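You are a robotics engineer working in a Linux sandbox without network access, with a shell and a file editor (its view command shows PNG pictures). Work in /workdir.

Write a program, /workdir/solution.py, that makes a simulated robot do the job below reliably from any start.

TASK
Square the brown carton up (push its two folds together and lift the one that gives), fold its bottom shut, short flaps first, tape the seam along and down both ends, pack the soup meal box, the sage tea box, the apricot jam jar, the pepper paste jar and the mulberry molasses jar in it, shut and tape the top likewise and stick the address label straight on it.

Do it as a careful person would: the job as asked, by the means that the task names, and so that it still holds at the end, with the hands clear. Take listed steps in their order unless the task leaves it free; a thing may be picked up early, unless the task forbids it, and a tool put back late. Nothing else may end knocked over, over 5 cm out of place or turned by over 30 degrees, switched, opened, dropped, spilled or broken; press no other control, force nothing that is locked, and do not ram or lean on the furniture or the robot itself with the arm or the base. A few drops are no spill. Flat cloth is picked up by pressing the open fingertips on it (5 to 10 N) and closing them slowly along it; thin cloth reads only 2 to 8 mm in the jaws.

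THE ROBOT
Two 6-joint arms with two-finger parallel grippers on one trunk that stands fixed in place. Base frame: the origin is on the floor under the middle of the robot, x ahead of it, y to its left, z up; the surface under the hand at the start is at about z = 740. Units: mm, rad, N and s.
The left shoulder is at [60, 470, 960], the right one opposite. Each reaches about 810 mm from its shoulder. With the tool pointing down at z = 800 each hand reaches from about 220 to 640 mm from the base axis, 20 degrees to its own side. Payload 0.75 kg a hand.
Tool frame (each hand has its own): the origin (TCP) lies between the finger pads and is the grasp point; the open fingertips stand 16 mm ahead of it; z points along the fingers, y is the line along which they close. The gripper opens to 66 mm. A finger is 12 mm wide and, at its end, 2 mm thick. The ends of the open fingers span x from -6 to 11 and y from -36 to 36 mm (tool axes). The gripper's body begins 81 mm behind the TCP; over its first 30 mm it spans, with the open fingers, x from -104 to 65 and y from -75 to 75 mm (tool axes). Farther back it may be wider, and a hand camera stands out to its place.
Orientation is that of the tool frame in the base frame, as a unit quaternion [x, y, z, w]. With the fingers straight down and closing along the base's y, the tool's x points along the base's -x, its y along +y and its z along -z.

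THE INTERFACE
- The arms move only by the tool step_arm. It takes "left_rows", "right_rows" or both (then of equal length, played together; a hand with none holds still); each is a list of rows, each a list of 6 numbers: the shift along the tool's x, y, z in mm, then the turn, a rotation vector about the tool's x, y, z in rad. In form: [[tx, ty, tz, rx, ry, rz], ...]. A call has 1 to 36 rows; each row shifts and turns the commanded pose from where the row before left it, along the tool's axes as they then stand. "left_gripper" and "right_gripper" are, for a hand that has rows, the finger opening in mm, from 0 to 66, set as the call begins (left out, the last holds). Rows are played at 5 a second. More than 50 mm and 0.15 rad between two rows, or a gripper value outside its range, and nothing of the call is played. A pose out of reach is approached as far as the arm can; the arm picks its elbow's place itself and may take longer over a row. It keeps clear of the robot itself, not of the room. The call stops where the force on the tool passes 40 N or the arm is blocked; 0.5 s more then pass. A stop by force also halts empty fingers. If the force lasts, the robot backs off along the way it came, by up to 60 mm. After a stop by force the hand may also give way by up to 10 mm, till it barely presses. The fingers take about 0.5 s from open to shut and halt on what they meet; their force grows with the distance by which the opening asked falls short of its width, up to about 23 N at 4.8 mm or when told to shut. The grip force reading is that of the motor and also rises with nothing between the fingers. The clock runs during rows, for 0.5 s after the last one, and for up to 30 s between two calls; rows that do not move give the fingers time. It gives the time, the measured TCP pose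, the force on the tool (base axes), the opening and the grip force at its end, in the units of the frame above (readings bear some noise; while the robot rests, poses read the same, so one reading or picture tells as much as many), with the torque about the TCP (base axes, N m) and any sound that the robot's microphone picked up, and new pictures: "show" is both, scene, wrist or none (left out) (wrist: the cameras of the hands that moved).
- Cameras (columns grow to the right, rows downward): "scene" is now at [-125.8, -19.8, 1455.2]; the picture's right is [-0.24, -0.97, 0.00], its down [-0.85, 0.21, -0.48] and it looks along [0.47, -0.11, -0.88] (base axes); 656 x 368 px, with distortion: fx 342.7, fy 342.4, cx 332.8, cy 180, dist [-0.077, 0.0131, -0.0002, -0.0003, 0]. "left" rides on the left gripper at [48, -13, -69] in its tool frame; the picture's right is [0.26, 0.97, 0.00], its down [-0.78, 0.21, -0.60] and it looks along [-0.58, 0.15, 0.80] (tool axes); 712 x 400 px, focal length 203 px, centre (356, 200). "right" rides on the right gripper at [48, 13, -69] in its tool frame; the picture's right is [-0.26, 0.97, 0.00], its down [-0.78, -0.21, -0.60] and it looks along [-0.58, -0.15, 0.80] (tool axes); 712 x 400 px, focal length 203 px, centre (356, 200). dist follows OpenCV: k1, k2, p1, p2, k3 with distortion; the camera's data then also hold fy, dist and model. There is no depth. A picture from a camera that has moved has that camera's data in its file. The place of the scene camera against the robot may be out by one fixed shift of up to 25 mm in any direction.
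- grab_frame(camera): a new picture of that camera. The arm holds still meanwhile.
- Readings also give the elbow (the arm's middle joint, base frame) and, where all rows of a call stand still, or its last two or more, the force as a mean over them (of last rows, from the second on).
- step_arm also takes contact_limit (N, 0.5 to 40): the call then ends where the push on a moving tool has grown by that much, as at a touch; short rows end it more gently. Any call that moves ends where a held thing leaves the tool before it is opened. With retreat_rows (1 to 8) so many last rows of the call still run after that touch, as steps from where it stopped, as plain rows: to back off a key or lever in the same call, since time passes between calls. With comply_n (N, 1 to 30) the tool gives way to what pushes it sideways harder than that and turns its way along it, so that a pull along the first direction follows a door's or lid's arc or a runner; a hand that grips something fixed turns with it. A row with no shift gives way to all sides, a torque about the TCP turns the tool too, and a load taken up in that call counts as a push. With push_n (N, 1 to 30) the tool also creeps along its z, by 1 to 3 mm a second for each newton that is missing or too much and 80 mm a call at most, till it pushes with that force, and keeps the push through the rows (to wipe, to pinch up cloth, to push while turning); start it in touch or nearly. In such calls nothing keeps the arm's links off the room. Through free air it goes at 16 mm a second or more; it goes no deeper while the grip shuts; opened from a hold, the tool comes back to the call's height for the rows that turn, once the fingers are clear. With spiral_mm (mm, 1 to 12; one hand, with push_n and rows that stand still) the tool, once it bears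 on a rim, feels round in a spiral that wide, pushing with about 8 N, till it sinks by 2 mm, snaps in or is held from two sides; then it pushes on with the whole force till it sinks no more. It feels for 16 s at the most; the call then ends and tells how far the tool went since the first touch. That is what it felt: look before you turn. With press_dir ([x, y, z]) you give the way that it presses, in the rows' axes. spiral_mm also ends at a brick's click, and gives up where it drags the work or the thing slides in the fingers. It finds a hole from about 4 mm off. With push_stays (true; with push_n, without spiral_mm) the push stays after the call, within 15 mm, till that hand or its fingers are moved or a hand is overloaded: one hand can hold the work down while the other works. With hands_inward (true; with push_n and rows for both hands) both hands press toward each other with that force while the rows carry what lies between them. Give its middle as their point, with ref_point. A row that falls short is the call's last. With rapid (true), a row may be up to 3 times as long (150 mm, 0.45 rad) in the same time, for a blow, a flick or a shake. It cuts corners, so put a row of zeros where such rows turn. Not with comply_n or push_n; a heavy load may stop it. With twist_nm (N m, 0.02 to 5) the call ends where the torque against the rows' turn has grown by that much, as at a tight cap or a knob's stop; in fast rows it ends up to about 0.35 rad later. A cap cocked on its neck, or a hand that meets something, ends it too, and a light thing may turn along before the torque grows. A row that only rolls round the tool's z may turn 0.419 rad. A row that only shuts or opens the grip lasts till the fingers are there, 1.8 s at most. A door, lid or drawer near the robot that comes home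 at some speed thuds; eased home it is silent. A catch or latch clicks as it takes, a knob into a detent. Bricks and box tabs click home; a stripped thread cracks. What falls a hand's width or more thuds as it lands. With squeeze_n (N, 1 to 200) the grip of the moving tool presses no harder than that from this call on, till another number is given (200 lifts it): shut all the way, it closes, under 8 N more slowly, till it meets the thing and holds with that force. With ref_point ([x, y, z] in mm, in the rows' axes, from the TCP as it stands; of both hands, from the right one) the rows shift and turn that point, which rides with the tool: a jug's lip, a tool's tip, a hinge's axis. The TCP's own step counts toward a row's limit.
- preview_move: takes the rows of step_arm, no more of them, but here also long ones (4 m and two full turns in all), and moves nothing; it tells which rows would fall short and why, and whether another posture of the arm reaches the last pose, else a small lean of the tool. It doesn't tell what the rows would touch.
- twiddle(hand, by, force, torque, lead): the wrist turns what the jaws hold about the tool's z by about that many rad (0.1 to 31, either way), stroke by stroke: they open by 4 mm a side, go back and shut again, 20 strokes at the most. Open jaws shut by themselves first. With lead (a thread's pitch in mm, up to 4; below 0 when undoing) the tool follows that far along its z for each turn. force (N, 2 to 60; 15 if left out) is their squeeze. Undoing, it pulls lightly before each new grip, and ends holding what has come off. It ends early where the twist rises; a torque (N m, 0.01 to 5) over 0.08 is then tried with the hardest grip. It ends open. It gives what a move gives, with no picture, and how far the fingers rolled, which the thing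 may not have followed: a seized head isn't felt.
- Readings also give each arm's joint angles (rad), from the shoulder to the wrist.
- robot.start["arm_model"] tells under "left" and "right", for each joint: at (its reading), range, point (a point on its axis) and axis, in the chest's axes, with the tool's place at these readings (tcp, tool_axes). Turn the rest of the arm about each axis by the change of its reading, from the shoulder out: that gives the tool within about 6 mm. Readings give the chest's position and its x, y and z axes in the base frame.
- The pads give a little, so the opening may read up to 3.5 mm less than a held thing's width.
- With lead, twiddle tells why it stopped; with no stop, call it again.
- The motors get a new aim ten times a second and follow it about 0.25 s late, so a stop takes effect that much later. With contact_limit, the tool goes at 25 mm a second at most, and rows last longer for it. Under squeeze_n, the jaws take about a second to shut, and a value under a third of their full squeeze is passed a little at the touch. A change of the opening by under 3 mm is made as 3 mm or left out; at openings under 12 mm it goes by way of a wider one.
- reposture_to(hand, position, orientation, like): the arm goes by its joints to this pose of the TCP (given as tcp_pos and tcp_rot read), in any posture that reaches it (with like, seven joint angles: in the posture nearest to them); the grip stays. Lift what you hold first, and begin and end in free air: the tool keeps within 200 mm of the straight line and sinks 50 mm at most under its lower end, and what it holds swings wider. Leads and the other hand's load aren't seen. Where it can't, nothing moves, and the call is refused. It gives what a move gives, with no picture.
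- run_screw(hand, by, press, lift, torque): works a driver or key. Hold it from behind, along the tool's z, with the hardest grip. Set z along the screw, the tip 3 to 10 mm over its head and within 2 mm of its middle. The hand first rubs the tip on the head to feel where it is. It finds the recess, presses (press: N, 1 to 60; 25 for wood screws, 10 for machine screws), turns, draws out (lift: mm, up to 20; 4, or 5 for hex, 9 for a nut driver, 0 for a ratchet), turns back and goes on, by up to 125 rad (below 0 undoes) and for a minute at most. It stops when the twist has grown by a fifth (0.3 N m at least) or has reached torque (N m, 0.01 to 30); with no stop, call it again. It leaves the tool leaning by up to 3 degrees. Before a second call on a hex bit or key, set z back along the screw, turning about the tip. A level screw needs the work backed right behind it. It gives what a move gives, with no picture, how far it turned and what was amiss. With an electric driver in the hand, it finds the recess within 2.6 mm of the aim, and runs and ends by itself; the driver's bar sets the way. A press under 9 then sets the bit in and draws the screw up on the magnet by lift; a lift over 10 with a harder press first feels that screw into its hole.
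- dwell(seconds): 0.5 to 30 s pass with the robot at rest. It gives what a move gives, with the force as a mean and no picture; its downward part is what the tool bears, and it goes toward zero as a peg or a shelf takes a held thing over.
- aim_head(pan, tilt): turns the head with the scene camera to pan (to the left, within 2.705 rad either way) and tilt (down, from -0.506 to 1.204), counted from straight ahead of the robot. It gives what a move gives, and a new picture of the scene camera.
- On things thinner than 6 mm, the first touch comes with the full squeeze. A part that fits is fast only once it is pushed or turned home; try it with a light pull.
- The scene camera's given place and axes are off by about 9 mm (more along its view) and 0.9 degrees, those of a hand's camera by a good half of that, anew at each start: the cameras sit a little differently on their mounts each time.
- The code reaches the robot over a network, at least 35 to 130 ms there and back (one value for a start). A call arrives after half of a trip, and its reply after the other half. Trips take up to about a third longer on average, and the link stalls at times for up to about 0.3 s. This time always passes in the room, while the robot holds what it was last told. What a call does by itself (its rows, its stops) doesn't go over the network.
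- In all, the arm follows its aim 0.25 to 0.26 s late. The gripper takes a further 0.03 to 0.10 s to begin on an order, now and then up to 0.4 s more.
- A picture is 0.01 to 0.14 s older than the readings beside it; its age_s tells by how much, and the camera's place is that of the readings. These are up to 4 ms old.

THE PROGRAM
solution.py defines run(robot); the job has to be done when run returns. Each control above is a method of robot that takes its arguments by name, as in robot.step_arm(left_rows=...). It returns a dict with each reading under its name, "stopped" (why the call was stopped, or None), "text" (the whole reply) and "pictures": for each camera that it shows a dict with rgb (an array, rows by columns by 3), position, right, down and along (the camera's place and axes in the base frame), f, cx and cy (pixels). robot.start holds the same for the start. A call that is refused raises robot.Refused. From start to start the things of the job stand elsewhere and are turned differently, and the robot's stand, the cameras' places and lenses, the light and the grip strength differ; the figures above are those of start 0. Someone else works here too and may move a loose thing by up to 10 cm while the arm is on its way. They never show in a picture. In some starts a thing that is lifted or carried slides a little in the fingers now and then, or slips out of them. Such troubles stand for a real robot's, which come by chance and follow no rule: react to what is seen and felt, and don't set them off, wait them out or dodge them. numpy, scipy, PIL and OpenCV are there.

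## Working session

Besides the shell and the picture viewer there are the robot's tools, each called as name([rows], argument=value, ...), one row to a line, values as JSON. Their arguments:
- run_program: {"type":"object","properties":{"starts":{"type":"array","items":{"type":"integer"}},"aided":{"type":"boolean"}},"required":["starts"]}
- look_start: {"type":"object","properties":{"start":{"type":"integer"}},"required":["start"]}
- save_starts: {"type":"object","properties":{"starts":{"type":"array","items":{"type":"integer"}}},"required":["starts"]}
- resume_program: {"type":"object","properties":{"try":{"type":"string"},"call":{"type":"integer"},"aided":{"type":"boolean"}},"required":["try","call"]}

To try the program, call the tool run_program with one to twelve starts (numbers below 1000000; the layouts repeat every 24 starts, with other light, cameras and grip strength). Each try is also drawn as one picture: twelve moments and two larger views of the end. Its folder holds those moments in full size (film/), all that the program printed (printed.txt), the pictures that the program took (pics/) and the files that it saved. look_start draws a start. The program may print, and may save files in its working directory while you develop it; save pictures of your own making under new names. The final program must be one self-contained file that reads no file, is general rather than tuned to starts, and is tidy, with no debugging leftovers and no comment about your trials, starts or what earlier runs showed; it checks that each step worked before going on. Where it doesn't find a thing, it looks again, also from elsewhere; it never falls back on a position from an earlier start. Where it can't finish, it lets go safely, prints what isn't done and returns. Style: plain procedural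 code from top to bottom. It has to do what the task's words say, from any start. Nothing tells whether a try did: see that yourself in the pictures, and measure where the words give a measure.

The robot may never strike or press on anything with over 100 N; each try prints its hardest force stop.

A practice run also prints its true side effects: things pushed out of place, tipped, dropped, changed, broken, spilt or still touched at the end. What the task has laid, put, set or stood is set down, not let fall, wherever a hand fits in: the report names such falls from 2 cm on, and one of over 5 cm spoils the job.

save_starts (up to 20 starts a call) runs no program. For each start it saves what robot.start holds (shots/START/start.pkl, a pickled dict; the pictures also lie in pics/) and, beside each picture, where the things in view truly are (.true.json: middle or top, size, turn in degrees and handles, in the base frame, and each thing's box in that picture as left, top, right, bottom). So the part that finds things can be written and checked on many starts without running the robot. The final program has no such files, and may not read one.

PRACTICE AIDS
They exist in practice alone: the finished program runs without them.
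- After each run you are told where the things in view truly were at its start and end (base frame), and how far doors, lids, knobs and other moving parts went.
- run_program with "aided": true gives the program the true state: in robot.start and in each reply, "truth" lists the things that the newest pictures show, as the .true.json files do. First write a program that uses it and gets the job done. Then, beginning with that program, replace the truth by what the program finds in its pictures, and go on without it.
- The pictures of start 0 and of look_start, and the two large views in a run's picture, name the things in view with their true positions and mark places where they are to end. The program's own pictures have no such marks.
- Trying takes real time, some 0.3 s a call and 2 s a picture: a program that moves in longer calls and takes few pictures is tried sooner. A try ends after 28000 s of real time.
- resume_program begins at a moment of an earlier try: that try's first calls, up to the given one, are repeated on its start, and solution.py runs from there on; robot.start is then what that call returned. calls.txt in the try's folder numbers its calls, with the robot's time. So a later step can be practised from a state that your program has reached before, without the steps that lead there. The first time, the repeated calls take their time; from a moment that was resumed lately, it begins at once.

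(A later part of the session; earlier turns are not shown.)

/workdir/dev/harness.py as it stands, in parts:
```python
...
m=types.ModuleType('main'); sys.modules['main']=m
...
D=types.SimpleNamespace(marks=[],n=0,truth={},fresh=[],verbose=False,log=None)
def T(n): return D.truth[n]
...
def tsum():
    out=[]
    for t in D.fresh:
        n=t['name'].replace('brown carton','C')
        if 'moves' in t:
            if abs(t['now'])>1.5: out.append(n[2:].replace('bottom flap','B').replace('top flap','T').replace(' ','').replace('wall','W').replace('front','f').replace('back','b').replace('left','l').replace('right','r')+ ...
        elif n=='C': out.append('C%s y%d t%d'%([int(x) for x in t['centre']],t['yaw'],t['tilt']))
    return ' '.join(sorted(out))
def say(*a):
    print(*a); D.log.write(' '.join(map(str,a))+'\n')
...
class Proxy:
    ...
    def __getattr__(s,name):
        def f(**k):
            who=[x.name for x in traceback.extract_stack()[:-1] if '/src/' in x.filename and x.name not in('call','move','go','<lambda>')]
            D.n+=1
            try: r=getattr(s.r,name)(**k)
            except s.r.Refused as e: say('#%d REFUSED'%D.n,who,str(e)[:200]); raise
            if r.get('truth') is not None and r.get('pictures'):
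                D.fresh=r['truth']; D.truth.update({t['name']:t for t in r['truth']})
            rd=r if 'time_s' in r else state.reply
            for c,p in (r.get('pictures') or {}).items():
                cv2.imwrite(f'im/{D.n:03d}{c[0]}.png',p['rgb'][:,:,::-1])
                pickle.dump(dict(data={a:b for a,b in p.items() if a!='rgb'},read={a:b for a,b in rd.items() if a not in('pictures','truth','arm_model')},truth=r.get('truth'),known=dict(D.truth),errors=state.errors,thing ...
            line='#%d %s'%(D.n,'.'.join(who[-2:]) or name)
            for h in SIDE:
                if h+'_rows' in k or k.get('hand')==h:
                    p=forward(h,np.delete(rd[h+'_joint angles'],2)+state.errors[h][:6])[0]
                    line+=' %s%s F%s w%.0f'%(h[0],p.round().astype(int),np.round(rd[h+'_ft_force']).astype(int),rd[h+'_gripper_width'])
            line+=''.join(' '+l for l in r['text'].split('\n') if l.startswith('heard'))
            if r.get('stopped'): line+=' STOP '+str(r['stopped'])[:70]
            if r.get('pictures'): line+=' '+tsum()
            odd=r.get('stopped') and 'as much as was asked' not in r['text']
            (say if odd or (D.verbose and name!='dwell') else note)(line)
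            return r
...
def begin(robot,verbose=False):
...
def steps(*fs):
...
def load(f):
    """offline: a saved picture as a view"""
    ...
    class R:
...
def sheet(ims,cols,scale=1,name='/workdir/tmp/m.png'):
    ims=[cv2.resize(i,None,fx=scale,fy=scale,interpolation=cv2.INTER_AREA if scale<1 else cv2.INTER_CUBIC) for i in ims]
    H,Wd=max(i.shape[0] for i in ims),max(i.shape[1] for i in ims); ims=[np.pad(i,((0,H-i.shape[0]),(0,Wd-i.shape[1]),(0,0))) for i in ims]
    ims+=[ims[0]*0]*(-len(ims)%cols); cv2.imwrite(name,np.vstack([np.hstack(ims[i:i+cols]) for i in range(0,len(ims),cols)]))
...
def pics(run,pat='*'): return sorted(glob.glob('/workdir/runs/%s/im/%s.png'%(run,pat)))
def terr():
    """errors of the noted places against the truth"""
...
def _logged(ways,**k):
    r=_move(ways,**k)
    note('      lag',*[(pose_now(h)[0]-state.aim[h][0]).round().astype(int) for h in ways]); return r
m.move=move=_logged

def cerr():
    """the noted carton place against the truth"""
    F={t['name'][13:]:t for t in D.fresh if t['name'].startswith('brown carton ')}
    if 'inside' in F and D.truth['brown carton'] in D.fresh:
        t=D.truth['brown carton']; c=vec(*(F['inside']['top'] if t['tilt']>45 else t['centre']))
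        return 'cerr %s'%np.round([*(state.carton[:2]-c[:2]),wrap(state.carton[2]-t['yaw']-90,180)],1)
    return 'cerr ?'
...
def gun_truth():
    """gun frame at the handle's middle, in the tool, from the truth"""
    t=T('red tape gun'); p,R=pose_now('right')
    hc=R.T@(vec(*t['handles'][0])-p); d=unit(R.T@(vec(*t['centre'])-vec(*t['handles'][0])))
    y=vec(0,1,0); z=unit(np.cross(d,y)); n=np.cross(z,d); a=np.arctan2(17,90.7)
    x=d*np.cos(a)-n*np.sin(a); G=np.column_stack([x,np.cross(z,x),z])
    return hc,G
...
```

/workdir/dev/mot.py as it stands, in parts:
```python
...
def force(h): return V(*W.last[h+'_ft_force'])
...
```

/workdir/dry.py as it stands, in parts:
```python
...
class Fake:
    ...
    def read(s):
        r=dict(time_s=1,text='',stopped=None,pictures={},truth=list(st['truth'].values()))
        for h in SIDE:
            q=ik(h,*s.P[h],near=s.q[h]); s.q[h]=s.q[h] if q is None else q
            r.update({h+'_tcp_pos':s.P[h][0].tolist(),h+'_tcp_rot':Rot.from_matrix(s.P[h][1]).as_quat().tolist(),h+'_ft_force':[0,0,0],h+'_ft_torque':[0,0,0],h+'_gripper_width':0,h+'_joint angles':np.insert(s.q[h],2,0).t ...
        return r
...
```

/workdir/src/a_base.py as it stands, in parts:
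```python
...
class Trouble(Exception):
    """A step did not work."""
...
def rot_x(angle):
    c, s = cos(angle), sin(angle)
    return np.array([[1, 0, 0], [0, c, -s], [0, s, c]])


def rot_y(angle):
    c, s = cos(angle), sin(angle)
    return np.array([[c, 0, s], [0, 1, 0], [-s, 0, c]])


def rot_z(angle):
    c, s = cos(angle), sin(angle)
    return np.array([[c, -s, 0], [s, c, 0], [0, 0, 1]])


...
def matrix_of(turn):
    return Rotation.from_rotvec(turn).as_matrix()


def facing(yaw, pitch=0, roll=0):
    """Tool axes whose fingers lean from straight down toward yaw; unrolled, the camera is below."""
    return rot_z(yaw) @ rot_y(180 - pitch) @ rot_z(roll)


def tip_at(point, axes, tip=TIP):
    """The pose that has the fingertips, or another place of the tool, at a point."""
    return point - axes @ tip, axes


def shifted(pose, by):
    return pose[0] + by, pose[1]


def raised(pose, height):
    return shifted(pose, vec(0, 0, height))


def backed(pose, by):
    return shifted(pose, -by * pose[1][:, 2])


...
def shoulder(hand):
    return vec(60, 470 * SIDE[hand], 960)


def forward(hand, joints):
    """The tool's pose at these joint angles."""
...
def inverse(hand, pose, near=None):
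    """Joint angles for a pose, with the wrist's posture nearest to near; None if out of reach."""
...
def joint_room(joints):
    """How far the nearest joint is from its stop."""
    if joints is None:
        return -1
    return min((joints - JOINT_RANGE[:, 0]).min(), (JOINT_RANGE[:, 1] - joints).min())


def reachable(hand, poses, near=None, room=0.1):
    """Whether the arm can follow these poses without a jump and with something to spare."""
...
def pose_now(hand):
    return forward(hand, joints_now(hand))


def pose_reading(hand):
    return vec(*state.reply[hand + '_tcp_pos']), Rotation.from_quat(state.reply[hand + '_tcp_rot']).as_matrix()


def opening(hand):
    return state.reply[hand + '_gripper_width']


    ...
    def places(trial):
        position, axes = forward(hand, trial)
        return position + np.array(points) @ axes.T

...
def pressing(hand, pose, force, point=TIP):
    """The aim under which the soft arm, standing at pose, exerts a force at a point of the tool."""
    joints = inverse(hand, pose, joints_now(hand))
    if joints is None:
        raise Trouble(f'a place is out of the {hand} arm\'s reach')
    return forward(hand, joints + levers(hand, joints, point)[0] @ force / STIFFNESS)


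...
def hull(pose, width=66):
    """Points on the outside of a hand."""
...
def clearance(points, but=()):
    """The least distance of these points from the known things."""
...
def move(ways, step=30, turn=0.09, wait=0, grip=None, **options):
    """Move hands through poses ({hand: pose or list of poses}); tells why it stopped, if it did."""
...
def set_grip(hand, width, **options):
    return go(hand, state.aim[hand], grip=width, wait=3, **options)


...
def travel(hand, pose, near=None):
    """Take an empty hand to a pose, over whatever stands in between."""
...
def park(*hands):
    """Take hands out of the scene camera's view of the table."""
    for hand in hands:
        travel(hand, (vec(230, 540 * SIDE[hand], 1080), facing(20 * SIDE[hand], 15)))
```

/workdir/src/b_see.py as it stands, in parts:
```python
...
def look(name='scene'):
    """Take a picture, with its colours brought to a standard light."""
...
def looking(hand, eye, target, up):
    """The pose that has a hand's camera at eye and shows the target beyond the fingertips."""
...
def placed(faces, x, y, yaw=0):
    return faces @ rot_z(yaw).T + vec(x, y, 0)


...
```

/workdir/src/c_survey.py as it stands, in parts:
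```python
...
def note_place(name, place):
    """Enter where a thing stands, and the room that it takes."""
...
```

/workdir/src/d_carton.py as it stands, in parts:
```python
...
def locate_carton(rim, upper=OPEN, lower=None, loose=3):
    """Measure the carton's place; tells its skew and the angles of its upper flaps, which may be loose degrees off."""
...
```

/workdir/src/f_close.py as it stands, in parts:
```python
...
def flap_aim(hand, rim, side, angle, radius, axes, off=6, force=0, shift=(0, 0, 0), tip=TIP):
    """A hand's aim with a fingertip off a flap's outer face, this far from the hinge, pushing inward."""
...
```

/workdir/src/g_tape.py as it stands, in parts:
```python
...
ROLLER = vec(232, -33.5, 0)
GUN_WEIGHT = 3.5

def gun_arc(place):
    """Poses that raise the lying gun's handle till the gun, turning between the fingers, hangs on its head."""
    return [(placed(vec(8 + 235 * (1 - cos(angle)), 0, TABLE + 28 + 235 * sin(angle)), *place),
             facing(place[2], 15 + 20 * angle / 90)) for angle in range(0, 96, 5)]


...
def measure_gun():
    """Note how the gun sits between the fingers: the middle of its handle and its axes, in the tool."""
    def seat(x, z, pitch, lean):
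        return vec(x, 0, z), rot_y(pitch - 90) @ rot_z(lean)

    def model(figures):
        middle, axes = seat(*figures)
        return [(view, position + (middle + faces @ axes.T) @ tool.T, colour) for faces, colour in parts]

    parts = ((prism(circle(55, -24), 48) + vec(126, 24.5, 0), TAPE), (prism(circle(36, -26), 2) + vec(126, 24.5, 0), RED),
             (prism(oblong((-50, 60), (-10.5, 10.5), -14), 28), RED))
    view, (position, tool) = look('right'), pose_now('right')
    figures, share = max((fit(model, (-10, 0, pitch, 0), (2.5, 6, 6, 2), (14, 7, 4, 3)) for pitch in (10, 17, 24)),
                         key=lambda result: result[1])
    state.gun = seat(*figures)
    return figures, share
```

View /workdir/tmp/m.png

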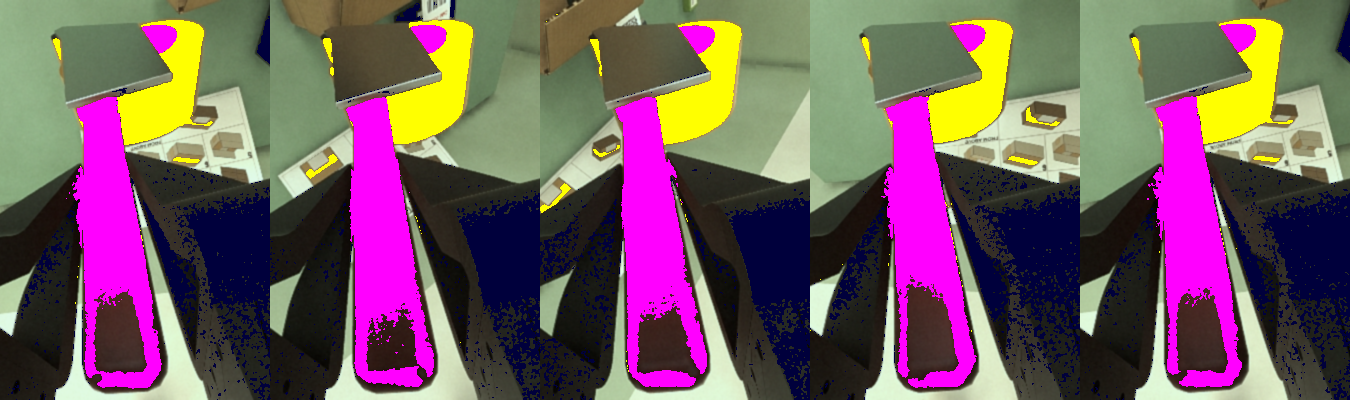

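```bash
cd /workdir; python3 - <<'E'
s=open('src/g_tape.py').read()
s=s.replace("GUN_WEIGHT = 3.5","GUN_WEIGHT = 2.9")
s=s.replace("    state.gun = seat(*figures)\n    return figures, share\n","""    if share < 0.25:
        raise Trouble('the tape gun is not in the hand as it should be')
    state.gun = seat(*figures[:3], 0)
    state.load['right'] = GUN_WEIGHT, state.gun[0] + state.gun[1] @ vec(115, 10, 0)
""")
s+='''

def gun_aim(rim, along, height, lean, across=0, give=0, force=(0, 0)):
    """The right hand's aim that has the roller at a place by the seam, pushing to the right and up with a force.

    along counts from the carton's middle to the right, and the handle leans that way. Under load the gun
    leans by up to 8 degrees more or less than the hand: that is give.
    """
    frame, (middle, axes) = rot_z(state.carton[2]), state.gun
    turned = rot_x(give)
    roller = turned @ (middle + axes @ ROLLER)
    tool = frame @ rot_x(lean) @ rot_y(90) @ (turned @ axes).T
    pose = tip_at(placed(vec(across, -along, rim + height), *state.carton), tool, roller)
    return pressing('right', pose, frame @ vec(0, -force[0], force[1]), roller)


def holding_aim(rim, angle, off=6, force=(0, 0)):
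    """The left hand's aim with its fingertips on the near flap, clear of the gun, pushing to the right and up."""
    pose = flap_aim('left', rim, NEAR, angle, 30, facing(-33, 45), off, shift=(0, 12, 0), tip=(0, 20, 16))
    return pressing('left', pose, rot_z(state.carton[2]) @ vec(0, -force[0], force[1]))


def tape_seam(rim):
    def lead(*stages, step=6):
        """Move the gun while the left hand holds the carton down and bears the push on its ends."""
        return move({'right': [gun_aim(rim, *stage) for stage in stages],
                     'left': [shifted(holding_aim(rim, 90, 6, (-0.8 * stage[5][0] if len(stage) > 5 else 0, -15)), moved) for stage in stages]},
                    step=step, turn=0.04)

    _, angles = locate_carton(rim, vec(45, 88, 45, 88))
    travel('left', raised(holding_aim(rim, angles[NEAR], 30), 60))
    set_grip('left', 40)
    go('left', holding_aim(rim, angles[NEAR], 25), step=15)
    go('left', [holding_aim(rim, angle, 6, (0, -2)) for angle in np.linspace(angles[NEAR], 90, 5)]
       + [holding_aim(rim, 90, 6, (0, -15))], step=5)
    moved = state.carton
    _, angles = locate_carton(rim, vec(90, 90, 45, 90))
    moved = vec(*(moved - state.carton)[:2], 0)
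    lead((150, 120, 30, 25), (-80, 110, 30, 25), (-150, 70, 25, 10), (-150, 0, 15), (-142, -45, 12), step=22)
    lead((-125, -45, 12, 0, 7, (5, 0)))
    lead((-125, -20, 12, 0, 7, (5, 0)))
    lead((-125, 0, 12, 0, 7, (5, 0)))
    lead((-132, 8, 14, 0, 3), (-132, 35, 20, 10, 2), (-130, 78, 26, 24))
    lead((-100, 78, 26, 24))
    lead(*((-100, 14 + 76 * cos(a), 26, 78 - 76 * sin(a), 2) for a in (45, 60, 75, 90)))
    lead((-102, 15, 26, 0, 6, (0, -7)))
    for u in range(-72, 109, 30):
        lead((u, 15, np.interp(u, (0, 108), (26, 42)), 0, 7, (1.5, -7)))
    lead((108, 20, 45, 0, 3), (145, 14, 48, 0, 3), (142, -12, 48))
    lead((125, -12, 46, 0, -8, (-5, 0)))
    lead((125, -35, 46, 0, -8, (-5, 0)))
    lead((125, -55, 46, 0, -8, (-5, 0)))
    for lean in (42, 38, 34, 30):
        lead((125, -55, lean, 0, -8, (-5, 0)))
    lead((150, -50, 30, 0, -3), (200, 80, 25), step=15)
    go('left', [raised(holding_aim(rim, 90), height) for height in (10, 80)], step=15)
    park('left')
'''
open('src/g_tape.py','w').write(s)
s=open('dev/harness.py').read()
s=s.replace("""for h in ways]); return r
m.move""","""for h in ways])
    if getattr(D,'trace',None): D.trace(ways)
    return r
m.move""")
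s+='''
def gun_trace(rim):
    def f(ways):
        if len(ways)<2: return
        heard=[l for l in state.reply['text'].split('\\n') if l.startswith('heard')]; w=opening('right'); rp=state.reply
        look()
        out='#%d w%.1f %s'%(D.n,w,' '.join(heard))
        if any(t['name']=='red tape gun' for t in D.fresh):
            h,G=gun_truth(); p,R=pose_now('right'); Z=rot_z(state.carton[2]); o=Z.T@(p+R@(h+G@ROLLER)-vec(*state.carton[:2],rim)); a=(Z.T@R@G)[:,0]
            out+=' u%.0f z%.0f x%.0f lean%.0f give%.0f pitch%.0f'%(-o[1],o[2],o[0],np.degrees(np.arctan2(a[1],-a[2])),-np.degrees(np.arcsin(G[1,0])),np.degrees(np.arctan2(G[0,0],G[2,0])))
        say(out,cerr(),' '.join(x for x in tsum().split() if x[:2] in('bB','fB','bT','fT')))
    D.trace=f
'''
open('dev/harness.py','w').write(s)
E
cat > solution.py <<'E'
import sys; sys.path.insert(0,'/workdir/dev')
from harness import *
def probe():
    go('right',(vec(380,-480,1200),facing(0,16))); measure_gun()
def run(robot):
    begin(robot); steps(probe); gun_trace(BOTTOM_RIM); steps((tape_seam,BOTTOM_RIM)); look()
E
python3 - <<'E'
import sys; sys.path.insert(0,'/workdir/dev')
from harness import *
s=pickle.load(open('/workdir/runs/092_start0/st/0274.pkl','rb')); vars(state).update(s['state']); state.reply={'right_joint angles':np.insert(s['q'][6:],2,0),'left_joint angles':np.insert(s['q'][:6],2,0)}
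state.gun=vec(-10,0,0),rot_y(15-90); state.carton=vec(354,-178,0)
for st in [(150,120,30,25),(-80,110,30,25),(-150,70,25,10),(-150,0,15),(-142,-45,12),(-125,-45,12,0,7,(5,0)),(-125,0,12,0,7,(5,0)),(-132,35,20,10,2),(-130,78,26,24),(108,15,42,0,7,(1.5,-7)),(125,-55,46,0,-8,(-5,0))]:
    try:
        p=gun_aim(917,*st); print(st,p[0],np.linalg.norm(p[0]-HAND*p[1][:,2]-shoulder('right')).round(),inverse('right',p).round(2).tolist(), (p[0]+p[1]@(state.gun[0]+state.gun[1]@ROLLER)))
    except Exception as e: print(st,e)
p=holding_aim(917,90);print(np.linalg.norm(p[0]-HAND*p[1][:,2]-shoulder('left')))
E
```

```text
(150, 120, 30, 25) [ 369.3 -413.7 1252.4] 528.0 [-0.15, -0.19, 1.22, 0.57, 1.85, 0.15] [ 379. -328. 1037.]
(-80, 110, 30, 25) [ 369.3 -183.7 1242.4] 552.0 [0.64, -0.0, 1.05, 0.24, 1.56, 0.77] [ 379.  -98. 1027.]
(-150, 70, 25, 10) [ 354.3  -94.6 1209.1] 570.0 [0.88, 0.19, 0.89, 0.06, 1.56, 0.95] [364. -28. 987.]
(-150, 0, 15) [ 344.3  -55.  1147.3] 572.0 [1.0, 0.33, 0.87, -0.08, 1.58, 1.02] [354. -28. 917.]
(-142, -45, 12) [ 344.3  -50.9 1103.4] 555.0 [1.02, 0.32, 1.02, -0.12, 1.48, 1.04] [354. -36. 872.]
(-125, -45, 12, 0, 7, (5, 0)) [ 353.4  -78.8 1098.7] 523.0 [0.95, 0.19, 1.26, -0.06, 1.3, 0.97] [366.7 -45.3 869.4]
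(-125, 0, 12, 0, 7, (5, 0)) [ 353.8  -78.6 1144.5] 552.0 [0.95, 0.23, 1.04, -0.06, 1.47, 0.96] [367.3 -44.6 915.4]
(-132, 35, 20, 10, 2) [ 354.3  -93.  1179. ] 557.0 [0.9, 0.18, 1.01, 0.02, 1.5, 0.94] [364.3 -38.3 953.7]
(-130, 78, 26, 24) [ 368.3 -118.5 1215.9] 567.0 [0.81, 0.16, 0.92, 0.11, 1.56, 0.89] [378. -48. 995.]
(108, 15, 42, 0, 7, (1.5, -7)) [ 342.2 -422.6 1112.8] 382.0 [-0.38, -0.35, 1.98, 0.83, 1.57, -0.31] [ 348.2 -280.5  929.4]
(125, -55, 46, 0, -8, (-5, 0)) [ 344.4 -434.8 1048.4] 345.0 [-0.36, -0.33, 2.13, 0.75, 1.39, -0.39] [ 350.6 -311.9  851.7]
591.2806633776127
```

```bash
cd /workdir; sed -i 's/turned = rot_x(give)/turned = rot_x(-give)/' src/g_tape.py
```

```text
(no output)
```

resume_program(try="092_start0", call=259, aided=true)

```text
start 0: the program ran to its end; ended at 430 s after 6 calls; force stops 0; side effects: pc gun is still touched; picture: runs/093_start0/film.png
truly, at the start (base frame, mm): brown carton middle [395.0, -225.0, 742.0], turned -90.0 degrees; soup meal box middle [424.0, 32.0, 754.0], turned -46.0 degrees; brown carton inside top [350.0, -225.0, 818.0], turned -90.0 degrees; sage tea box middle [385.0, 181.0, 753.0], turned 118.0 degrees; apricot jam jar middle [268.0, 204.0, 770.0], turned 156.0 degrees; pepper paste jar middle [531.0, 94.0, 770.0], turned 77.0 degrees; mulberry molasses jar middle [290.0, 120.0, 770.0], turned -90.0 degrees; address label middle [520.0, -15.0, 815.0], turned -90.0 degrees; brown carton left bottom flap middle [310.0, -190.0, 748.0], turned to 0.0 degrees (shut 90.0, open 0.0); brown carton left wall middle [395.0, -190.0, 748.0], turned to 2.0 degrees (shut 90.0, open 0.0); brown carton front bottom flap middle [306.0, -225.0, 742.0], turned to 0.0 degrees (shut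 90.0, open 0.0); brown carton left top flap middle [480.0, -190.0, 748.0], turned to 0.0 degrees (shut 90.0, open 0.0); brown carton front top flap middle [484.0, -225.0, 742.0], turned to 0.0 degrees (shut 90.0, open 0.0); label feeder middle [546.0, -15.0, 777.0], turned -90.0 degrees; brown carton back bottom flap middle [306.0, -375.0, 751.0], turned to 0.0 degrees (shut 90.0, open 0.0); brown carton back wall middle [395.0, -375.0, 751.0], turned to 178.0 degrees (shut 90.0, open 0.0)
truly, at the end (base frame, mm): brown carton middle [275.0, -177.0, 866.0], turned -90.0 degrees; soup meal box middle [440.0, 211.0, 754.0], turned 60.0 degrees; sage tea box middle [537.0, 342.0, 753.0], turned 90.0 degrees; apricot jam jar middle [396.0, 345.0, 770.0], turned 126.0 degrees; pepper paste jar middle [335.0, 252.0, 770.0], turned 122.0 degrees; mulberry molasses jar middle [277.0, 343.0, 770.0], turned -30.0 degrees; address label middle [520.0, -15.0, 815.0], turned -90.0 degrees; red tape gun middle [389.0, -461.0, 1111.0], turned -26.0 degrees; brown carton right bottom flap middle [353.0, -253.0, 915.0], turned to 88.1 degrees (shut 90.0, open 0.0); brown carton right wall middle [352.0, -292.0, 866.0], turned to 88.3 degrees (shut 90.0, open 0.0); brown carton back bottom flap middle [402.0, -182.0, 944.0], turned to 44.9 degrees (shut 90.0, open 0.0); brown carton front bottom flap middle [303.0, -177.0, 944.0], turned to 46.0 degrees (shut 90.0, open 0.0); brown carton back wall middle [429.0, -182.0, 866.0], turned to 91.7 degrees (shut 90.0, open 0.0)
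truly, parts that move: brown carton left bottom flap turns from 90 (shut) to 0 (open) degrees: 0 at the start, 0 to 0 on the way, 0 at the end; brown carton left wall turns from 90 (shut) to 0 (open) degrees: 2 at the start, 2 to 2 on the way, 2 at the end; brown carton front bottom flap turns from 90 (shut) to 0 (open) degrees: 0 at the start, 0 to 46 on the way, 46 at the end; brown carton left top flap turns from 90 (shut) to 0 (open) degrees: 0 at the start, 0 to 0 on the way, 0 at the end; brown carton front top flap turns from 90 (shut) to 0 (open) degrees: 0 at the start, 0 to 0 on the way, 0 at the end; brown carton back bottom flap turns from 90 (shut) to 0 (open) degrees: 0 at the start, 0 to 44.9 on the way, 44.9 at the end; brown carton back wall turns from 90 (shut) to 0 (open) degrees: 178 at the start, 91.7 to 178 on the way, 91.7 at the end; brown carton right wall turns from 90 (shut) to 0 (open) degrees: 88.3 at the start, 88.3 to 88.3 on the way, 88.3 at the end
probe 262
FAILED tape_seam Trouble("a place is out of the left arm's reach") [('tape_seam', 92), ('travel', 370)]
probe 262 | failed 263
```

```bash
cd /workdir; cat > dev/dry.py <<'E'
"""development only: runs motion code on an ideal robot from a checkpoint, to catch reach errors"""
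from harness import *
import harness
class Fake:
    class Refused(Exception): pass
    def __init__(s,q): s.q={'left':q[:6].copy(),'right':q[6:].copy()}; s.w={'left':66,'right':66}; s.n=0; s.worst={}
    def reply(s):
        r=dict(time_s=0,stopped=None,text='')
        for h in SIDE:
            p,R=forward(h,s.q[h]); r.update({h+'_joint angles':np.insert(s.q[h],2,0),h+'_tcp_pos':p,h+'_tcp_rot':Rotation.from_matrix(R).as_quat(),h+'_gripper_width':s.w[h],h+'_ft_force':np.zeros(3)})
        return r
    def see(s,h):
        who=[x.name for x in traceback.extract_stack() if '/src/' in x.filename][0]
        q=s.q[h]+state.errors[h][:6]; P=forward(h,q); k=(who,h); w=s.worst.setdefault(k,[0,9,999])
        w[:]=max(w[0],np.linalg.norm(P[0]-HAND*P[1][:,2]-shoulder(h))),min(w[1],joint_room(s.q[h])),min(w[2],clearance(hull(P,s.w[h]),['carton']))
    def step_arm(s,**k):
        s.n+=1
        for h in SIDE:
            if h+'_gripper' in k: s.w[h]=max(k[h+'_gripper'],s.held.get(h,0)) if hasattr(s,'held') else k[h+'_gripper']
            p,R=state.order[h]
            for r in k.get(h+'_rows',[]):
                assert np.linalg.norm(r[:3])<=50 and np.linalg.norm(r[3:])<=0.15,('row too long',r)
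                p,R=p+R@r[:3],R@matrix_of(r[3:]); q=inverse(h,(p,R),s.q[h])
                if q is None: print('order out of reach',h,p); continue
                s.q[h]=q; s.see(h)
        return s.reply()
    def reposture_to(s,hand,like,**k): s.n+=1; s.q[hand]=np.delete(like,2); s.see(hand); return s.reply()
    def __getattr__(s,n):
        if n=='held': raise AttributeError
        return lambda **k:s.reply()
def start(path,**stubs):
    s=pickle.load(open(path,'rb')); vars(state).update(s['state']); state.robot=Fake(s['q']); state.reply=state.robot.reply()
    D.log=open('/dev/null','w'); m.look=lambda *a:None; m.settle=lambda *a,**k:None
    m.locate_carton=lambda rim,upper=OPEN,*a,**k:(0,upper)
    for k,v in stubs.items(): setattr(m,k,v)
def run(*fs):
    for f in fs:
        f,*a=f if isinstance(f,tuple) else (f,)
        try: f(*a)
        except Exception as e: print('FAILED',f.__name__,repr(e),[(x.name,x.lineno) for x in traceback.extract_tb(e.__traceback__)][1:]); break
    print(state.robot.n,'calls',' | '.join('%s %s reach %.0f room %.2f clear %.0f'%(*k,*w) for k,w in state.robot.worst.items())); state.robot.worst={}
E
rm -f dry.py
python3 - <<'E'
s=open('/workdir/src/g_tape.py').read()
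s=s.replace("facing(-33, 45), off, shift=(0, 12, 0)","facing(-38, 50), off, shift=(0, 45, 0)")
s=s.replace("travel('left', raised(holding_aim(rim, angles[NEAR], 30), 60))","travel('left', backed(holding_aim(rim, angles[NEAR], 25), 70))")
s=s.replace("go('left', [raised(holding_aim(rim, 90), height) for height in (10, 80)], step=15)","go('left', [holding_aim(rim, 90, 16), backed(holding_aim(rim, 90, 16), 70)], step=15)")
open('/workdir/src/g_tape.py','w').write(s)
E
cat > tmp/d1.py <<'E'
import sys; sys.path.insert(0,'/workdir/dev')
from dry import *
for c in ((354,-178,0),(375,-190,5),(345,-160,-5)):
    start('/workdir/runs/093_start0/st/0262.pkl'); state.carton=vec(*c); run((tape_seam,BOTTOM_RIM))
E
python3 tmp/d1.py
```

```text
31 calls tape_seam left reach 542 room 0.49 clear 56 | tape_seam right reach 592 room 0.32 clear 178
31 calls tape_seam left reach 573 room 0.36 clear 61 | tape_seam right reach 587 room 0.25 clear 181
FAILED tape_seam Trouble("a place is out of the right arm's reach") [('tape_seam', 103), ('lead', 87), ('gun_aim', 75), ('pressing', 199)]
8 calls tape_seam left reach 509 room 0.60 clear 55 | tape_seam right reach 595 room 0.33 clear 254
```

```bash
cd /workdir; sed -i 's/lead((150, 120, 30, 25), (-80, 110, 30, 25), (-150, 70, 25, 10), (-150, 0, 15), (-142, -45, 12), step=22)/lead((150, 110, 30, 25), (-100, 100, 35, 25), (-150, 70, 35, 10), (-150, 0, 24), (-142, -45, 14), step=22)/' src/g_tape.py; python3 tmp/d1.py
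```

```text
31 calls tape_seam left reach 542 room 0.49 clear 56 | tape_seam right reach 592 room 0.32 clear 178
31 calls tape_seam left reach 573 room 0.36 clear 61 | tape_seam right reach 587 room 0.29 clear 181
FAILED tape_seam Trouble("a place is out of the right arm's reach") [('tape_seam', 103), ('lead', 87), ('gun_aim', 75), ('pressing', 199)]
8 calls tape_seam left reach 509 room 0.60 clear 55 | tape_seam right reach 595 room 0.33 clear 254
```

resume_program(try="092_start0", call=259, aided=true)

```text
start 0: the program ran to its end; ended at 506 s after 63 calls; force stops 0; side effects: pc gun is still touched; picture: runs/094_start0/film.png
truly, at the start (base frame, mm): brown carton middle [395.0, -225.0, 742.0], turned -90.0 degrees; soup meal box middle [424.0, 32.0, 754.0], turned -46.0 degrees; brown carton inside top [350.0, -225.0, 818.0], turned -90.0 degrees; sage tea box middle [385.0, 181.0, 753.0], turned 118.0 degrees; apricot jam jar middle [268.0, 204.0, 770.0], turned 156.0 degrees; pepper paste jar middle [531.0, 94.0, 770.0], turned 77.0 degrees; mulberry molasses jar middle [290.0, 120.0, 770.0], turned -90.0 degrees; address label middle [520.0, -15.0, 815.0], turned -90.0 degrees; brown carton left bottom flap middle [310.0, -190.0, 748.0], turned to 0.0 degrees (shut 90.0, open 0.0); brown carton left wall middle [395.0, -190.0, 748.0], turned to 2.0 degrees (shut 90.0, open 0.0); brown carton front bottom flap middle [306.0, -225.0, 742.0], turned to 0.0 degrees (shut 90.0, open 0.0); brown carton left top flap middle [480.0, -190.0, 748.0], turned to 0.0 degrees (shut 90.0, open 0.0); brown carton front top flap middle [484.0, -225.0, 742.0], turned to 0.0 degrees (shut 90.0, open 0.0); label feeder middle [546.0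, -15.0, 777.0], turned -90.0 degrees; brown carton back bottom flap middle [306.0, -375.0, 751.0], turned to 0.0 degrees (shut 90.0, open 0.0); brown carton back wall middle [395.0, -375.0, 751.0], turned to 178.0 degrees (shut 90.0, open 0.0)
truly, at the end (base frame, mm): brown carton middle [293.0, -166.0, 866.0], turned -82.0 degrees; soup meal box middle [440.0, 211.0, 754.0], turned 60.0 degrees; brown carton inside top [369.0, -155.0, 911.0], turned -82.0 degrees; sage tea box middle [537.0, 342.0, 753.0], turned 90.0 degrees; apricot jam jar middle [396.0, 345.0, 770.0], turned 126.0 degrees; pepper paste jar middle [335.0, 252.0, 770.0], turned 122.0 degrees; mulberry molasses jar middle [277.0, 343.0, 770.0], turned -30.0 degrees; address label middle [520.0, -15.0, 815.0], turned -90.0 degrees; red tape gun middle [357.0, -402.0, 1140.0], turned 90.0 degrees; brown carton right bottom flap middle [379.0, -228.0, 913.0], turned to 89.8 degrees (shut 90.0, open 0.0); brown carton right wall middle [384.0, -266.0, 866.0], turned to 89.7 degrees (shut 90.0, open 0.0); brown carton front bottom flap middle [330.0, -161.0, 917.0], turned to 90.1 degrees (shut 90.0, open 0.0); brown carton back bottom flap middle [407.0, -150.0, 917.0], turned to 90.1 degrees (shut 90.0, open 0.0)
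truly, parts that move: brown carton left bottom flap turns from 90 (shut) to 0 (open) degrees: 0 at the start, 0 to 90 on the way, 89.8 at the end; brown carton left wall turns from 90 (shut) to 0 (open) degrees: 2 at the start, 2 to 90.1 on the way, 89.7 at the end; brown carton front bottom flap turns from 90 (shut) to 0 (open) degrees: 0 at the start, 0 to 90.3 on the way, 90.1 at the end; brown carton left top flap turns from 90 (shut) to 0 (open) degrees: 0 at the start, 0 to 0 on the way, 0 at the end; brown carton front top flap turns from 90 (shut) to 0 (open) degrees: 0 at the start, -1 to 1.5 on the way, -0.3 at the end; brown carton back bottom flap turns from 90 (shut) to 0 (open) degrees: 0 at the start, 0 to 90.3 on the way, 90.1 at the end; brown carton back wall turns from 90 (shut) to 0 (open) degrees: 178 at the start, 89.9 to 178 on the way, 90.3 at the end; brown carton right bottom flap turns from 90 (shut) to 0 (open) degrees: 88.1 at the start, 88.1 to 90 on the way, 89.8 at the end
probe 262
#271 w21.6  u-141 z-44 x-7 lean14 give1 pitch15 cerr [-0.2 -0.4  0.8] bB44 fB90
#273 w23.0  u-124 z-45 x-6 lean12 give-6 pitch16 cerr [-0.2 -0.4  0.8] bB44 fB90
#275 w23.0  u-124 z-20 x-7 lean12 give-6 pitch16 cerr [-0.2 -0.4  0.8] bB44 fB90
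#277 w23.0  u-124 z0 x-7 lean12 give-7 pitch16 cerr [-0.2 -0.4  0.8] bB44 fB90
#279 w21.6  u-134 z80 x18 lean26 give0 pitch16 cerr [-0.2 -0.4  0.8] bB44 fB90
#281 w21.6  u-100 z77 x16 lean25 give1 pitch16 cerr [-0.2 -0.4  0.8] bB44 fB90
#283 w21.6  u-93 z18 x-3 lean24 give1 pitch16 cerr [ 0.8 -0.4  0.8] bB88 fB90
#285 w22.0 heard: rip u-92 z16 x-6 lean23 give-2 pitch16 cerr [ 0.8 -0.4  0.8] bB90 fB90
#287 w22.7 heard: rip u-61 z16 x-4 lean24 give-5 pitch15 cerr [ 0.8 -0.4  0.8] bB90 fB90
#289 w22.7 heard: rip u-35 z15 x-3 lean25 give-6 pitch15 cerr [ 0.8 -0.4  0.8] bB90 fB90
#291 w22.7 heard: rip u-7 z16 x-3 lean25 give-6 pitch14 cerr [ 0.8 -0.4  0.8] bB90 fB90
#293 w22.7 heard: rip u22 z15 x0 lean28 give-6 pitch14 cerr [ 0.8 -0.4  0.8] bB90 fB90
#295 w22.7 heard: rip u53 z16 x-3 lean32 give-6 pitch15 cerr [ 0.8 -0.4  0.8] bB90 fB90
#297 w23.0 heard: rip, rip u80 z15 x-3 lean37 give-7 pitch15 cerr [ 0.8 -0.4  0.8] bB90 fB90
#299 w23.0 heard: rip u107 z14 x-3 lean42 give-6 pitch15 cerr [ 0.8 -0.4  0.8] bB90 fB90
#301 w21.6  u144 z-16 x4 lean46 give1 pitch14 cerr [ 0.8 -0.4  0.8] bB90 fB90
#303 w23.0 heard: rip u112 z-1 x2 lean49 give6 pitch14 cerr ? bB90 fB90
#305 w23.0  u112 z-28 x3 lean48 give6 pitch14 cerr ? bB90 fB90
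#307 w23.0  u114 z-49 x2 lean48 give6 pitch14 cerr ? bB90 fB90
#309 w23.0 heard: snap u113 z-47 x1 lean44 give6 pitch14 cerr ? bB90 fB90
#311 w23.0  u114 z-46 x2 lean40 give6 pitch14 cerr ? bB90 fB90
#313 w23.0  u114 z-45 x4 lean36 give6 pitch14 cerr ? bB90 fB90
#315 w23.0  u113 z-46 x4 lean32 give7 pitch14 cerr ? bB90 fB90
#317 w22.7  u224 z74 x1 lean18 give6 pitch13 cerr ? bB90 fB90
#319 REFUSED ['tape_seam', 'park', 'travel', 'swing'] it found no way there; nothing moved
probe 262 | tape_seam 321
```

```bash
cd /workdir; cat > tmp/v.py <<'E'
import sys; sys.path.insert(0,'/workdir/dev')
from harness import *
# v.py run cols scale x0 x1 y0 y1 n n n
a=sys.argv; cols,sc=int(a[2]),float(a[3]); x0,x1,y0,y1=map(int,a[4:8]); ims=[]
for n in a[8:]:
    f=pics(a[1]+'*',n+('s' if n.isdigit() else ''))[0]; im=cv2.imread(f)
    im=im[y0:y1,x0:x1].copy() if f[-5]=='s' else cv2.resize(im,(x1-x0,y1-y0),interpolation=cv2.INTER_AREA)
    cv2.putText(im,n,(2,10),0,0.35,(255,255,255)); ims.append(im)
sheet(ims,cols,sc)
E
python3 tmp/v.py 094 4 1.6 240 460 30 240 273 277 279 283 293 303 309 322; W=150 ./lg 094 | sed -n '4,9p;18,24p'
```

```text
 carton [354. -180. 0.] skew -1 [47. 88. 41. 88.] cerr ?
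#266 tape_seam l[261 -141 965] F[-3 11 -1] w40 lag [1 2 -1]
#267 tape_seam l[285 -143 935] F[0 0 21] w40 lag [4 -11 45] => C[280, -181, 866] y-91 t90 bB44 fB90 lB89 rB89
 carton [357. -182. -0.] skew -1 [90. 90. 39. 90.] cerr [-0.2 -0.4 0.8]
#269 lead l[284 -141 935] F[0 -5 16] w40 r[344 -76 1119] F[-6 -8 -10] w22
#270 lead l[284 -140 935] F[1 -5 15] w40 r[343 -63 1103] F[-4 -9 -9] w22 lag [-4 0 0] [3 -9 45] => C[280, -181, 866] y-91 t90 bB44 fB90 lB89 rB89
#279 w21.6 u-134 z80 x18 lean26 give0 pitch16 cerr [-0.2 -0.4 0.8] bB44 fB90
#280 lead l[283 -143 936] F[0 0 11] w40 r[368 -153 1218] F[7 8 4] w22 lag [-3 0 2] [2 -12 47] => C[280, -181, 866] y-91 t90 bB44 fB90 lB89 rB89
#281 w21.6 u-100 z77 x16 lean25 give1 pitch16 cerr [-0.2 -0.4 0.8] bB44 fB90
#282 lead l[283 -143 936] F[0 2 12] w40 r[348 -154 1160] F[5 5 4] w22 lag [-1 -2 8] [2 -12 47] => C[279, -181, 866] y-91 t90 bB88 fB90 rB89
#283 w21.6 u-93 z18 x-3 lean24 give1 pitch16 cerr [0.8 -0.4 0.8] bB88 fB90
#284 lead l[283 -143 935] F[0 0 11] w40 r[346 -150 1160] F[-3 -4 4] w22 heard: rip lag [-2 2 20] [2 -12 46] => C[279, -181, 866] y-91 t90 bB90 fB90 rB
#285 w22.0 heard: rip u-92 z16 x-6 lean23 give-2 pitch16 cerr [0.8 -0.4 0.8] bB90 fB90
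```

View /workdir/tmp/m.png

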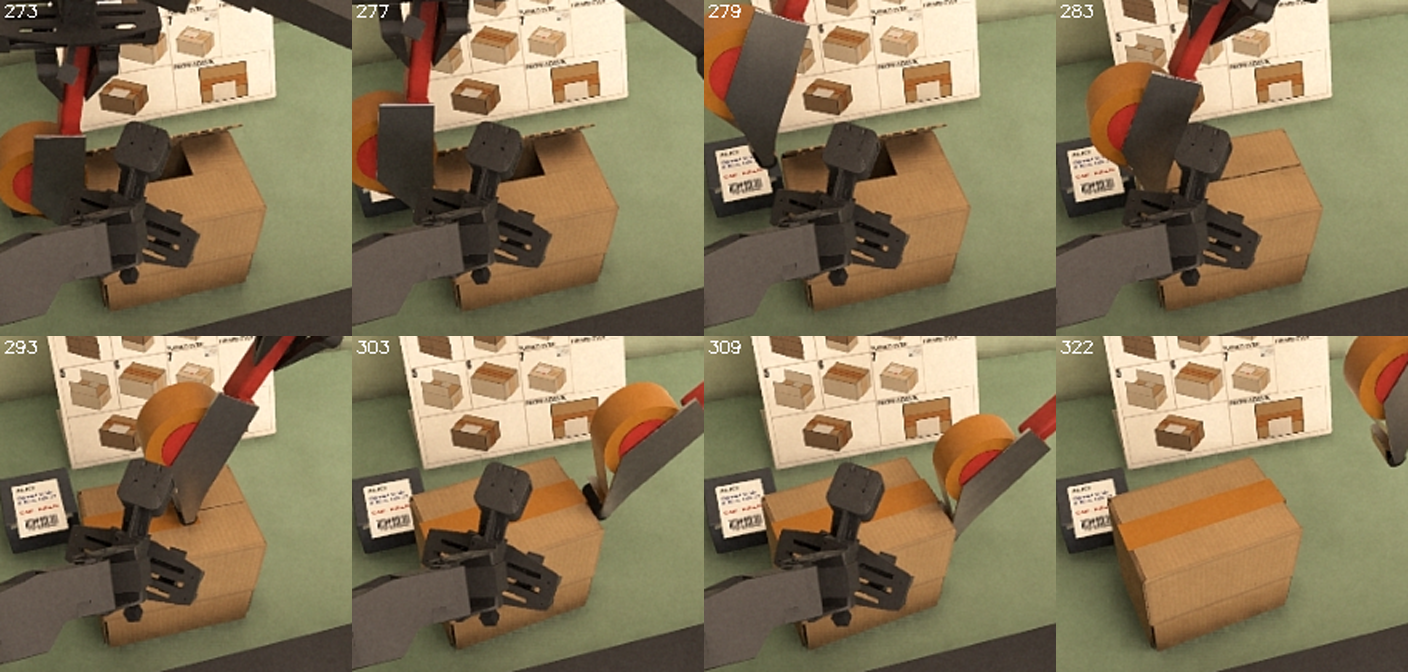

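```bash
cd /workdir; cat >> src/g_tape.py <<'E'


def put_gun_back():
    """Stand the gun on its head where it lay and lower its handle."""
    place = state.places['tape gun']
    arc = gun_arc(place)[::-1]
    go('right', [raised(arc[0], 130), raised(arc[0], 30)], step=25, turn=0.06)
    go('right', arc, step=12)
    state.load['right'] = NO_LOAD
    set_grip('right', 66)
    go('right', backed(arc[-1], 120))
    note_place('tape gun', place)
    park('right')


def end_view(hand, rim):
    """A picture of the end wall on a hand's side."""
    s = SIDE[hand]
    target = placed(vec(0, 113 * s, rim - 30), *state.carton)
    poses = [looking(hand, target + vec(x, y * s, z), target, vec(0, 0, 1) + vec(0, -s, 0))
             for z in (110, 150, 200) for y in (150, 120) for x in (-30, -70)]
    pose = next(pose for pose in poses if reachable(hand, [pose]) and clearance(hull(pose)) > 15)
    travel(hand, pose)
    set_grip(hand, 66)
    view = look(hand)
    park(hand)
    return view
E
cat > solution.py <<'E'
import sys; sys.path.insert(0,'/workdir/dev')
from harness import *
def run(robot):
    begin(robot); steps(put_gun_back,(locate_carton,BOTTOM_RIM,SHUT),(end_view,'left',BOTTOM_RIM),(end_view,'right',BOTTOM_RIM)); print(terr())
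E
cat > tmp/d1.py <<'E'
import sys; sys.path.insert(0,'/workdir/dev')
from dry import *
start('/workdir/runs/094_start0/st/0321.pkl'); run(put_gun_back,(end_view,'left',BOTTOM_RIM),(end_view,'right',BOTTOM_RIM))
E
python3 tmp/d1.py; tail -3 runs/094*/calls.txt
```

```text
12 calls put_gun_back right reach 554 room 0.41 clear 39 | end_view left reach 479 room 0.71 clear 115 | end_view right reach 344 room 0.69 clear 107
319 503.6 s reposture_to
320 505.4 s reposture_to
321 505.5 s grab_frame
```

```bash
cd /workdir; sed -i "s/except s.r.Refused as e: say('#%d REFUSED'%D.n,who,str(e)\[:200\]); raise/except s.r.Refused as e: D.n-=1; note('#%d REFUSED'%D.n,who,str(e)[:200]); raise/" dev/harness.py; grep -c "D.n-=1" dev/harness.py
```

```text
1
```

resume_program(try="094_start0", call=320, aided=true)

```text
start 0: the program ran to its end; ended at 538 s after 17 calls; force stops 0; side effects: none; picture: runs/095_start0/film.png
truly, at the start (base frame, mm): brown carton middle [395.0, -225.0, 742.0], turned -90.0 degrees; soup meal box middle [424.0, 32.0, 754.0], turned -46.0 degrees; brown carton inside top [350.0, -225.0, 818.0], turned -90.0 degrees; sage tea box middle [385.0, 181.0, 753.0], turned 118.0 degrees; apricot jam jar middle [268.0, 204.0, 770.0], turned 156.0 degrees; pepper paste jar middle [531.0, 94.0, 770.0], turned 77.0 degrees; mulberry molasses jar middle [290.0, 120.0, 770.0], turned -90.0 degrees; address label middle [520.0, -15.0, 815.0], turned -90.0 degrees; brown carton left bottom flap middle [310.0, -190.0, 748.0], turned to 0.0 degrees (shut 90.0, open 0.0); brown carton left wall middle [395.0, -190.0, 748.0], turned to 2.0 degrees (shut 90.0, open 0.0); brown carton front bottom flap middle [306.0, -225.0, 742.0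], turned to 0.0 degrees (shut 90.0, open 0.0); brown carton left top flap middle [480.0, -190.0, 748.0], turned to 0.0 degrees (shut 90.0, open 0.0); brown carton front top flap middle [484.0, -225.0, 742.0], turned to 0.0 degrees (shut 90.0, open 0.0); label feeder middle [546.0, -15.0, 777.0], turned -90.0 degrees; brown carton back bottom flap middle [306.0, -375.0, 751.0], turned to 0.0 degrees (shut 90.0, open 0.0); brown carton back wall middle [395.0, -375.0, 751.0], turned to 178.0 degrees (shut 90.0, open 0.0)
truly, at the end (base frame, mm): brown carton middle [293.0, -166.0, 866.0], turned -82.0 degrees; soup meal box middle [440.0, 211.0, 754.0], turned 60.0 degrees; brown carton inside top [369.0, -155.0, 911.0], turned -82.0 degrees; sage tea box middle [537.0, 342.0, 753.0], turned 90.0 degrees; apricot jam jar middle [396.0, 345.0, 770.0], turned 126.0 degrees; pepper paste jar middle [335.0, 252.0, 770.0], turned 122.0 degrees; mulberry molasses jar middle [277.0, 343.0, 770.0], turned -30.0 degrees; address label middle [520.0, -15.0, 815.0], turned -90.0 degrees; brown carton right wall middle [384.0, -266.0, 866.0], turned to 89.7 degrees (shut 90.0, open 0.0); red tape gun middle [417.0, -607.0, 769.0], turned 9.0 degrees; brown carton right bottom flap middle [379.0, -228.0, 913.0], turned to 89.8 degrees (shut 90.0, open 0.0); brown carton front bottom flap middle [330.0, -161.0, 917.0], turned to 90.1 degrees (shut 90.0, open 0.0); brown carton right top flap middle [384.0, -266.0, 782.0], turned to -0.0 degrees (shut 90.0, open 0.0)
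truly, parts that move: brown carton left bottom flap turns from 90 (shut) to 0 (open) degrees: 0 at the start, 0 to 90 on the way, 89.8 at the end; brown carton left wall turns from 90 (shut) to 0 (open) degrees: 2 at the start, 2 to 90.1 on the way, 89.7 at the end; brown carton front bottom flap turns from 90 (shut) to 0 (open) degrees: 0 at the start, 0 to 90.3 on the way, 90.1 at the end; brown carton left top flap turns from 90 (shut) to 0 (open) degrees: 0 at the start, 0 to 0 on the way, 0 at the end; brown carton front top flap turns from 90 (shut) to 0 (open) degrees: 0 at the start, -1 to 1.5 on the way, -0.3 at the end; brown carton back bottom flap turns from 90 (shut) to 0 (open) degrees: 0 at the start, 0 to 90.3 on the way, 90.1 at the end; brown carton back wall turns from 90 (shut) to 0 (open) degrees: 178 at the start, 89.9 to 178 on the way, 90.3 at the end; brown carton right bottom flap turns from 90 (shut) to 0 (open) degrees: 88.1 at the start, 88.1 to 90 on the way, 89.8 at the end
put_gun_back 326 | _loc 327 | end_view 332 | end_view 337
flat(32,-45,-9) tape(4,3,1) labe(6,3,4) apri(4,0) pepp(5,2) mulb(3,2) sage(3,3,0) soup(0,4,0)
```

```bash
cd /workdir; ls runs/095*/im/*.png; python3 - <<'E'
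import cv2,glob,numpy as np
fs=sorted(glob.glob('/workdir/runs/095*/im/*[lr].png'))
cv2.imwrite('tmp/m.png',np.hstack([cv2.resize(cv2.imread(f)[0:260,200:520],None,fx=2,fy=2,interpolation=cv2.INTER_CUBIC) for f in fs]))
E
```

```text
runs/095_start0/im/327s.png
runs/095_start0/im/331l.png
runs/095_start0/im/336r.png
```

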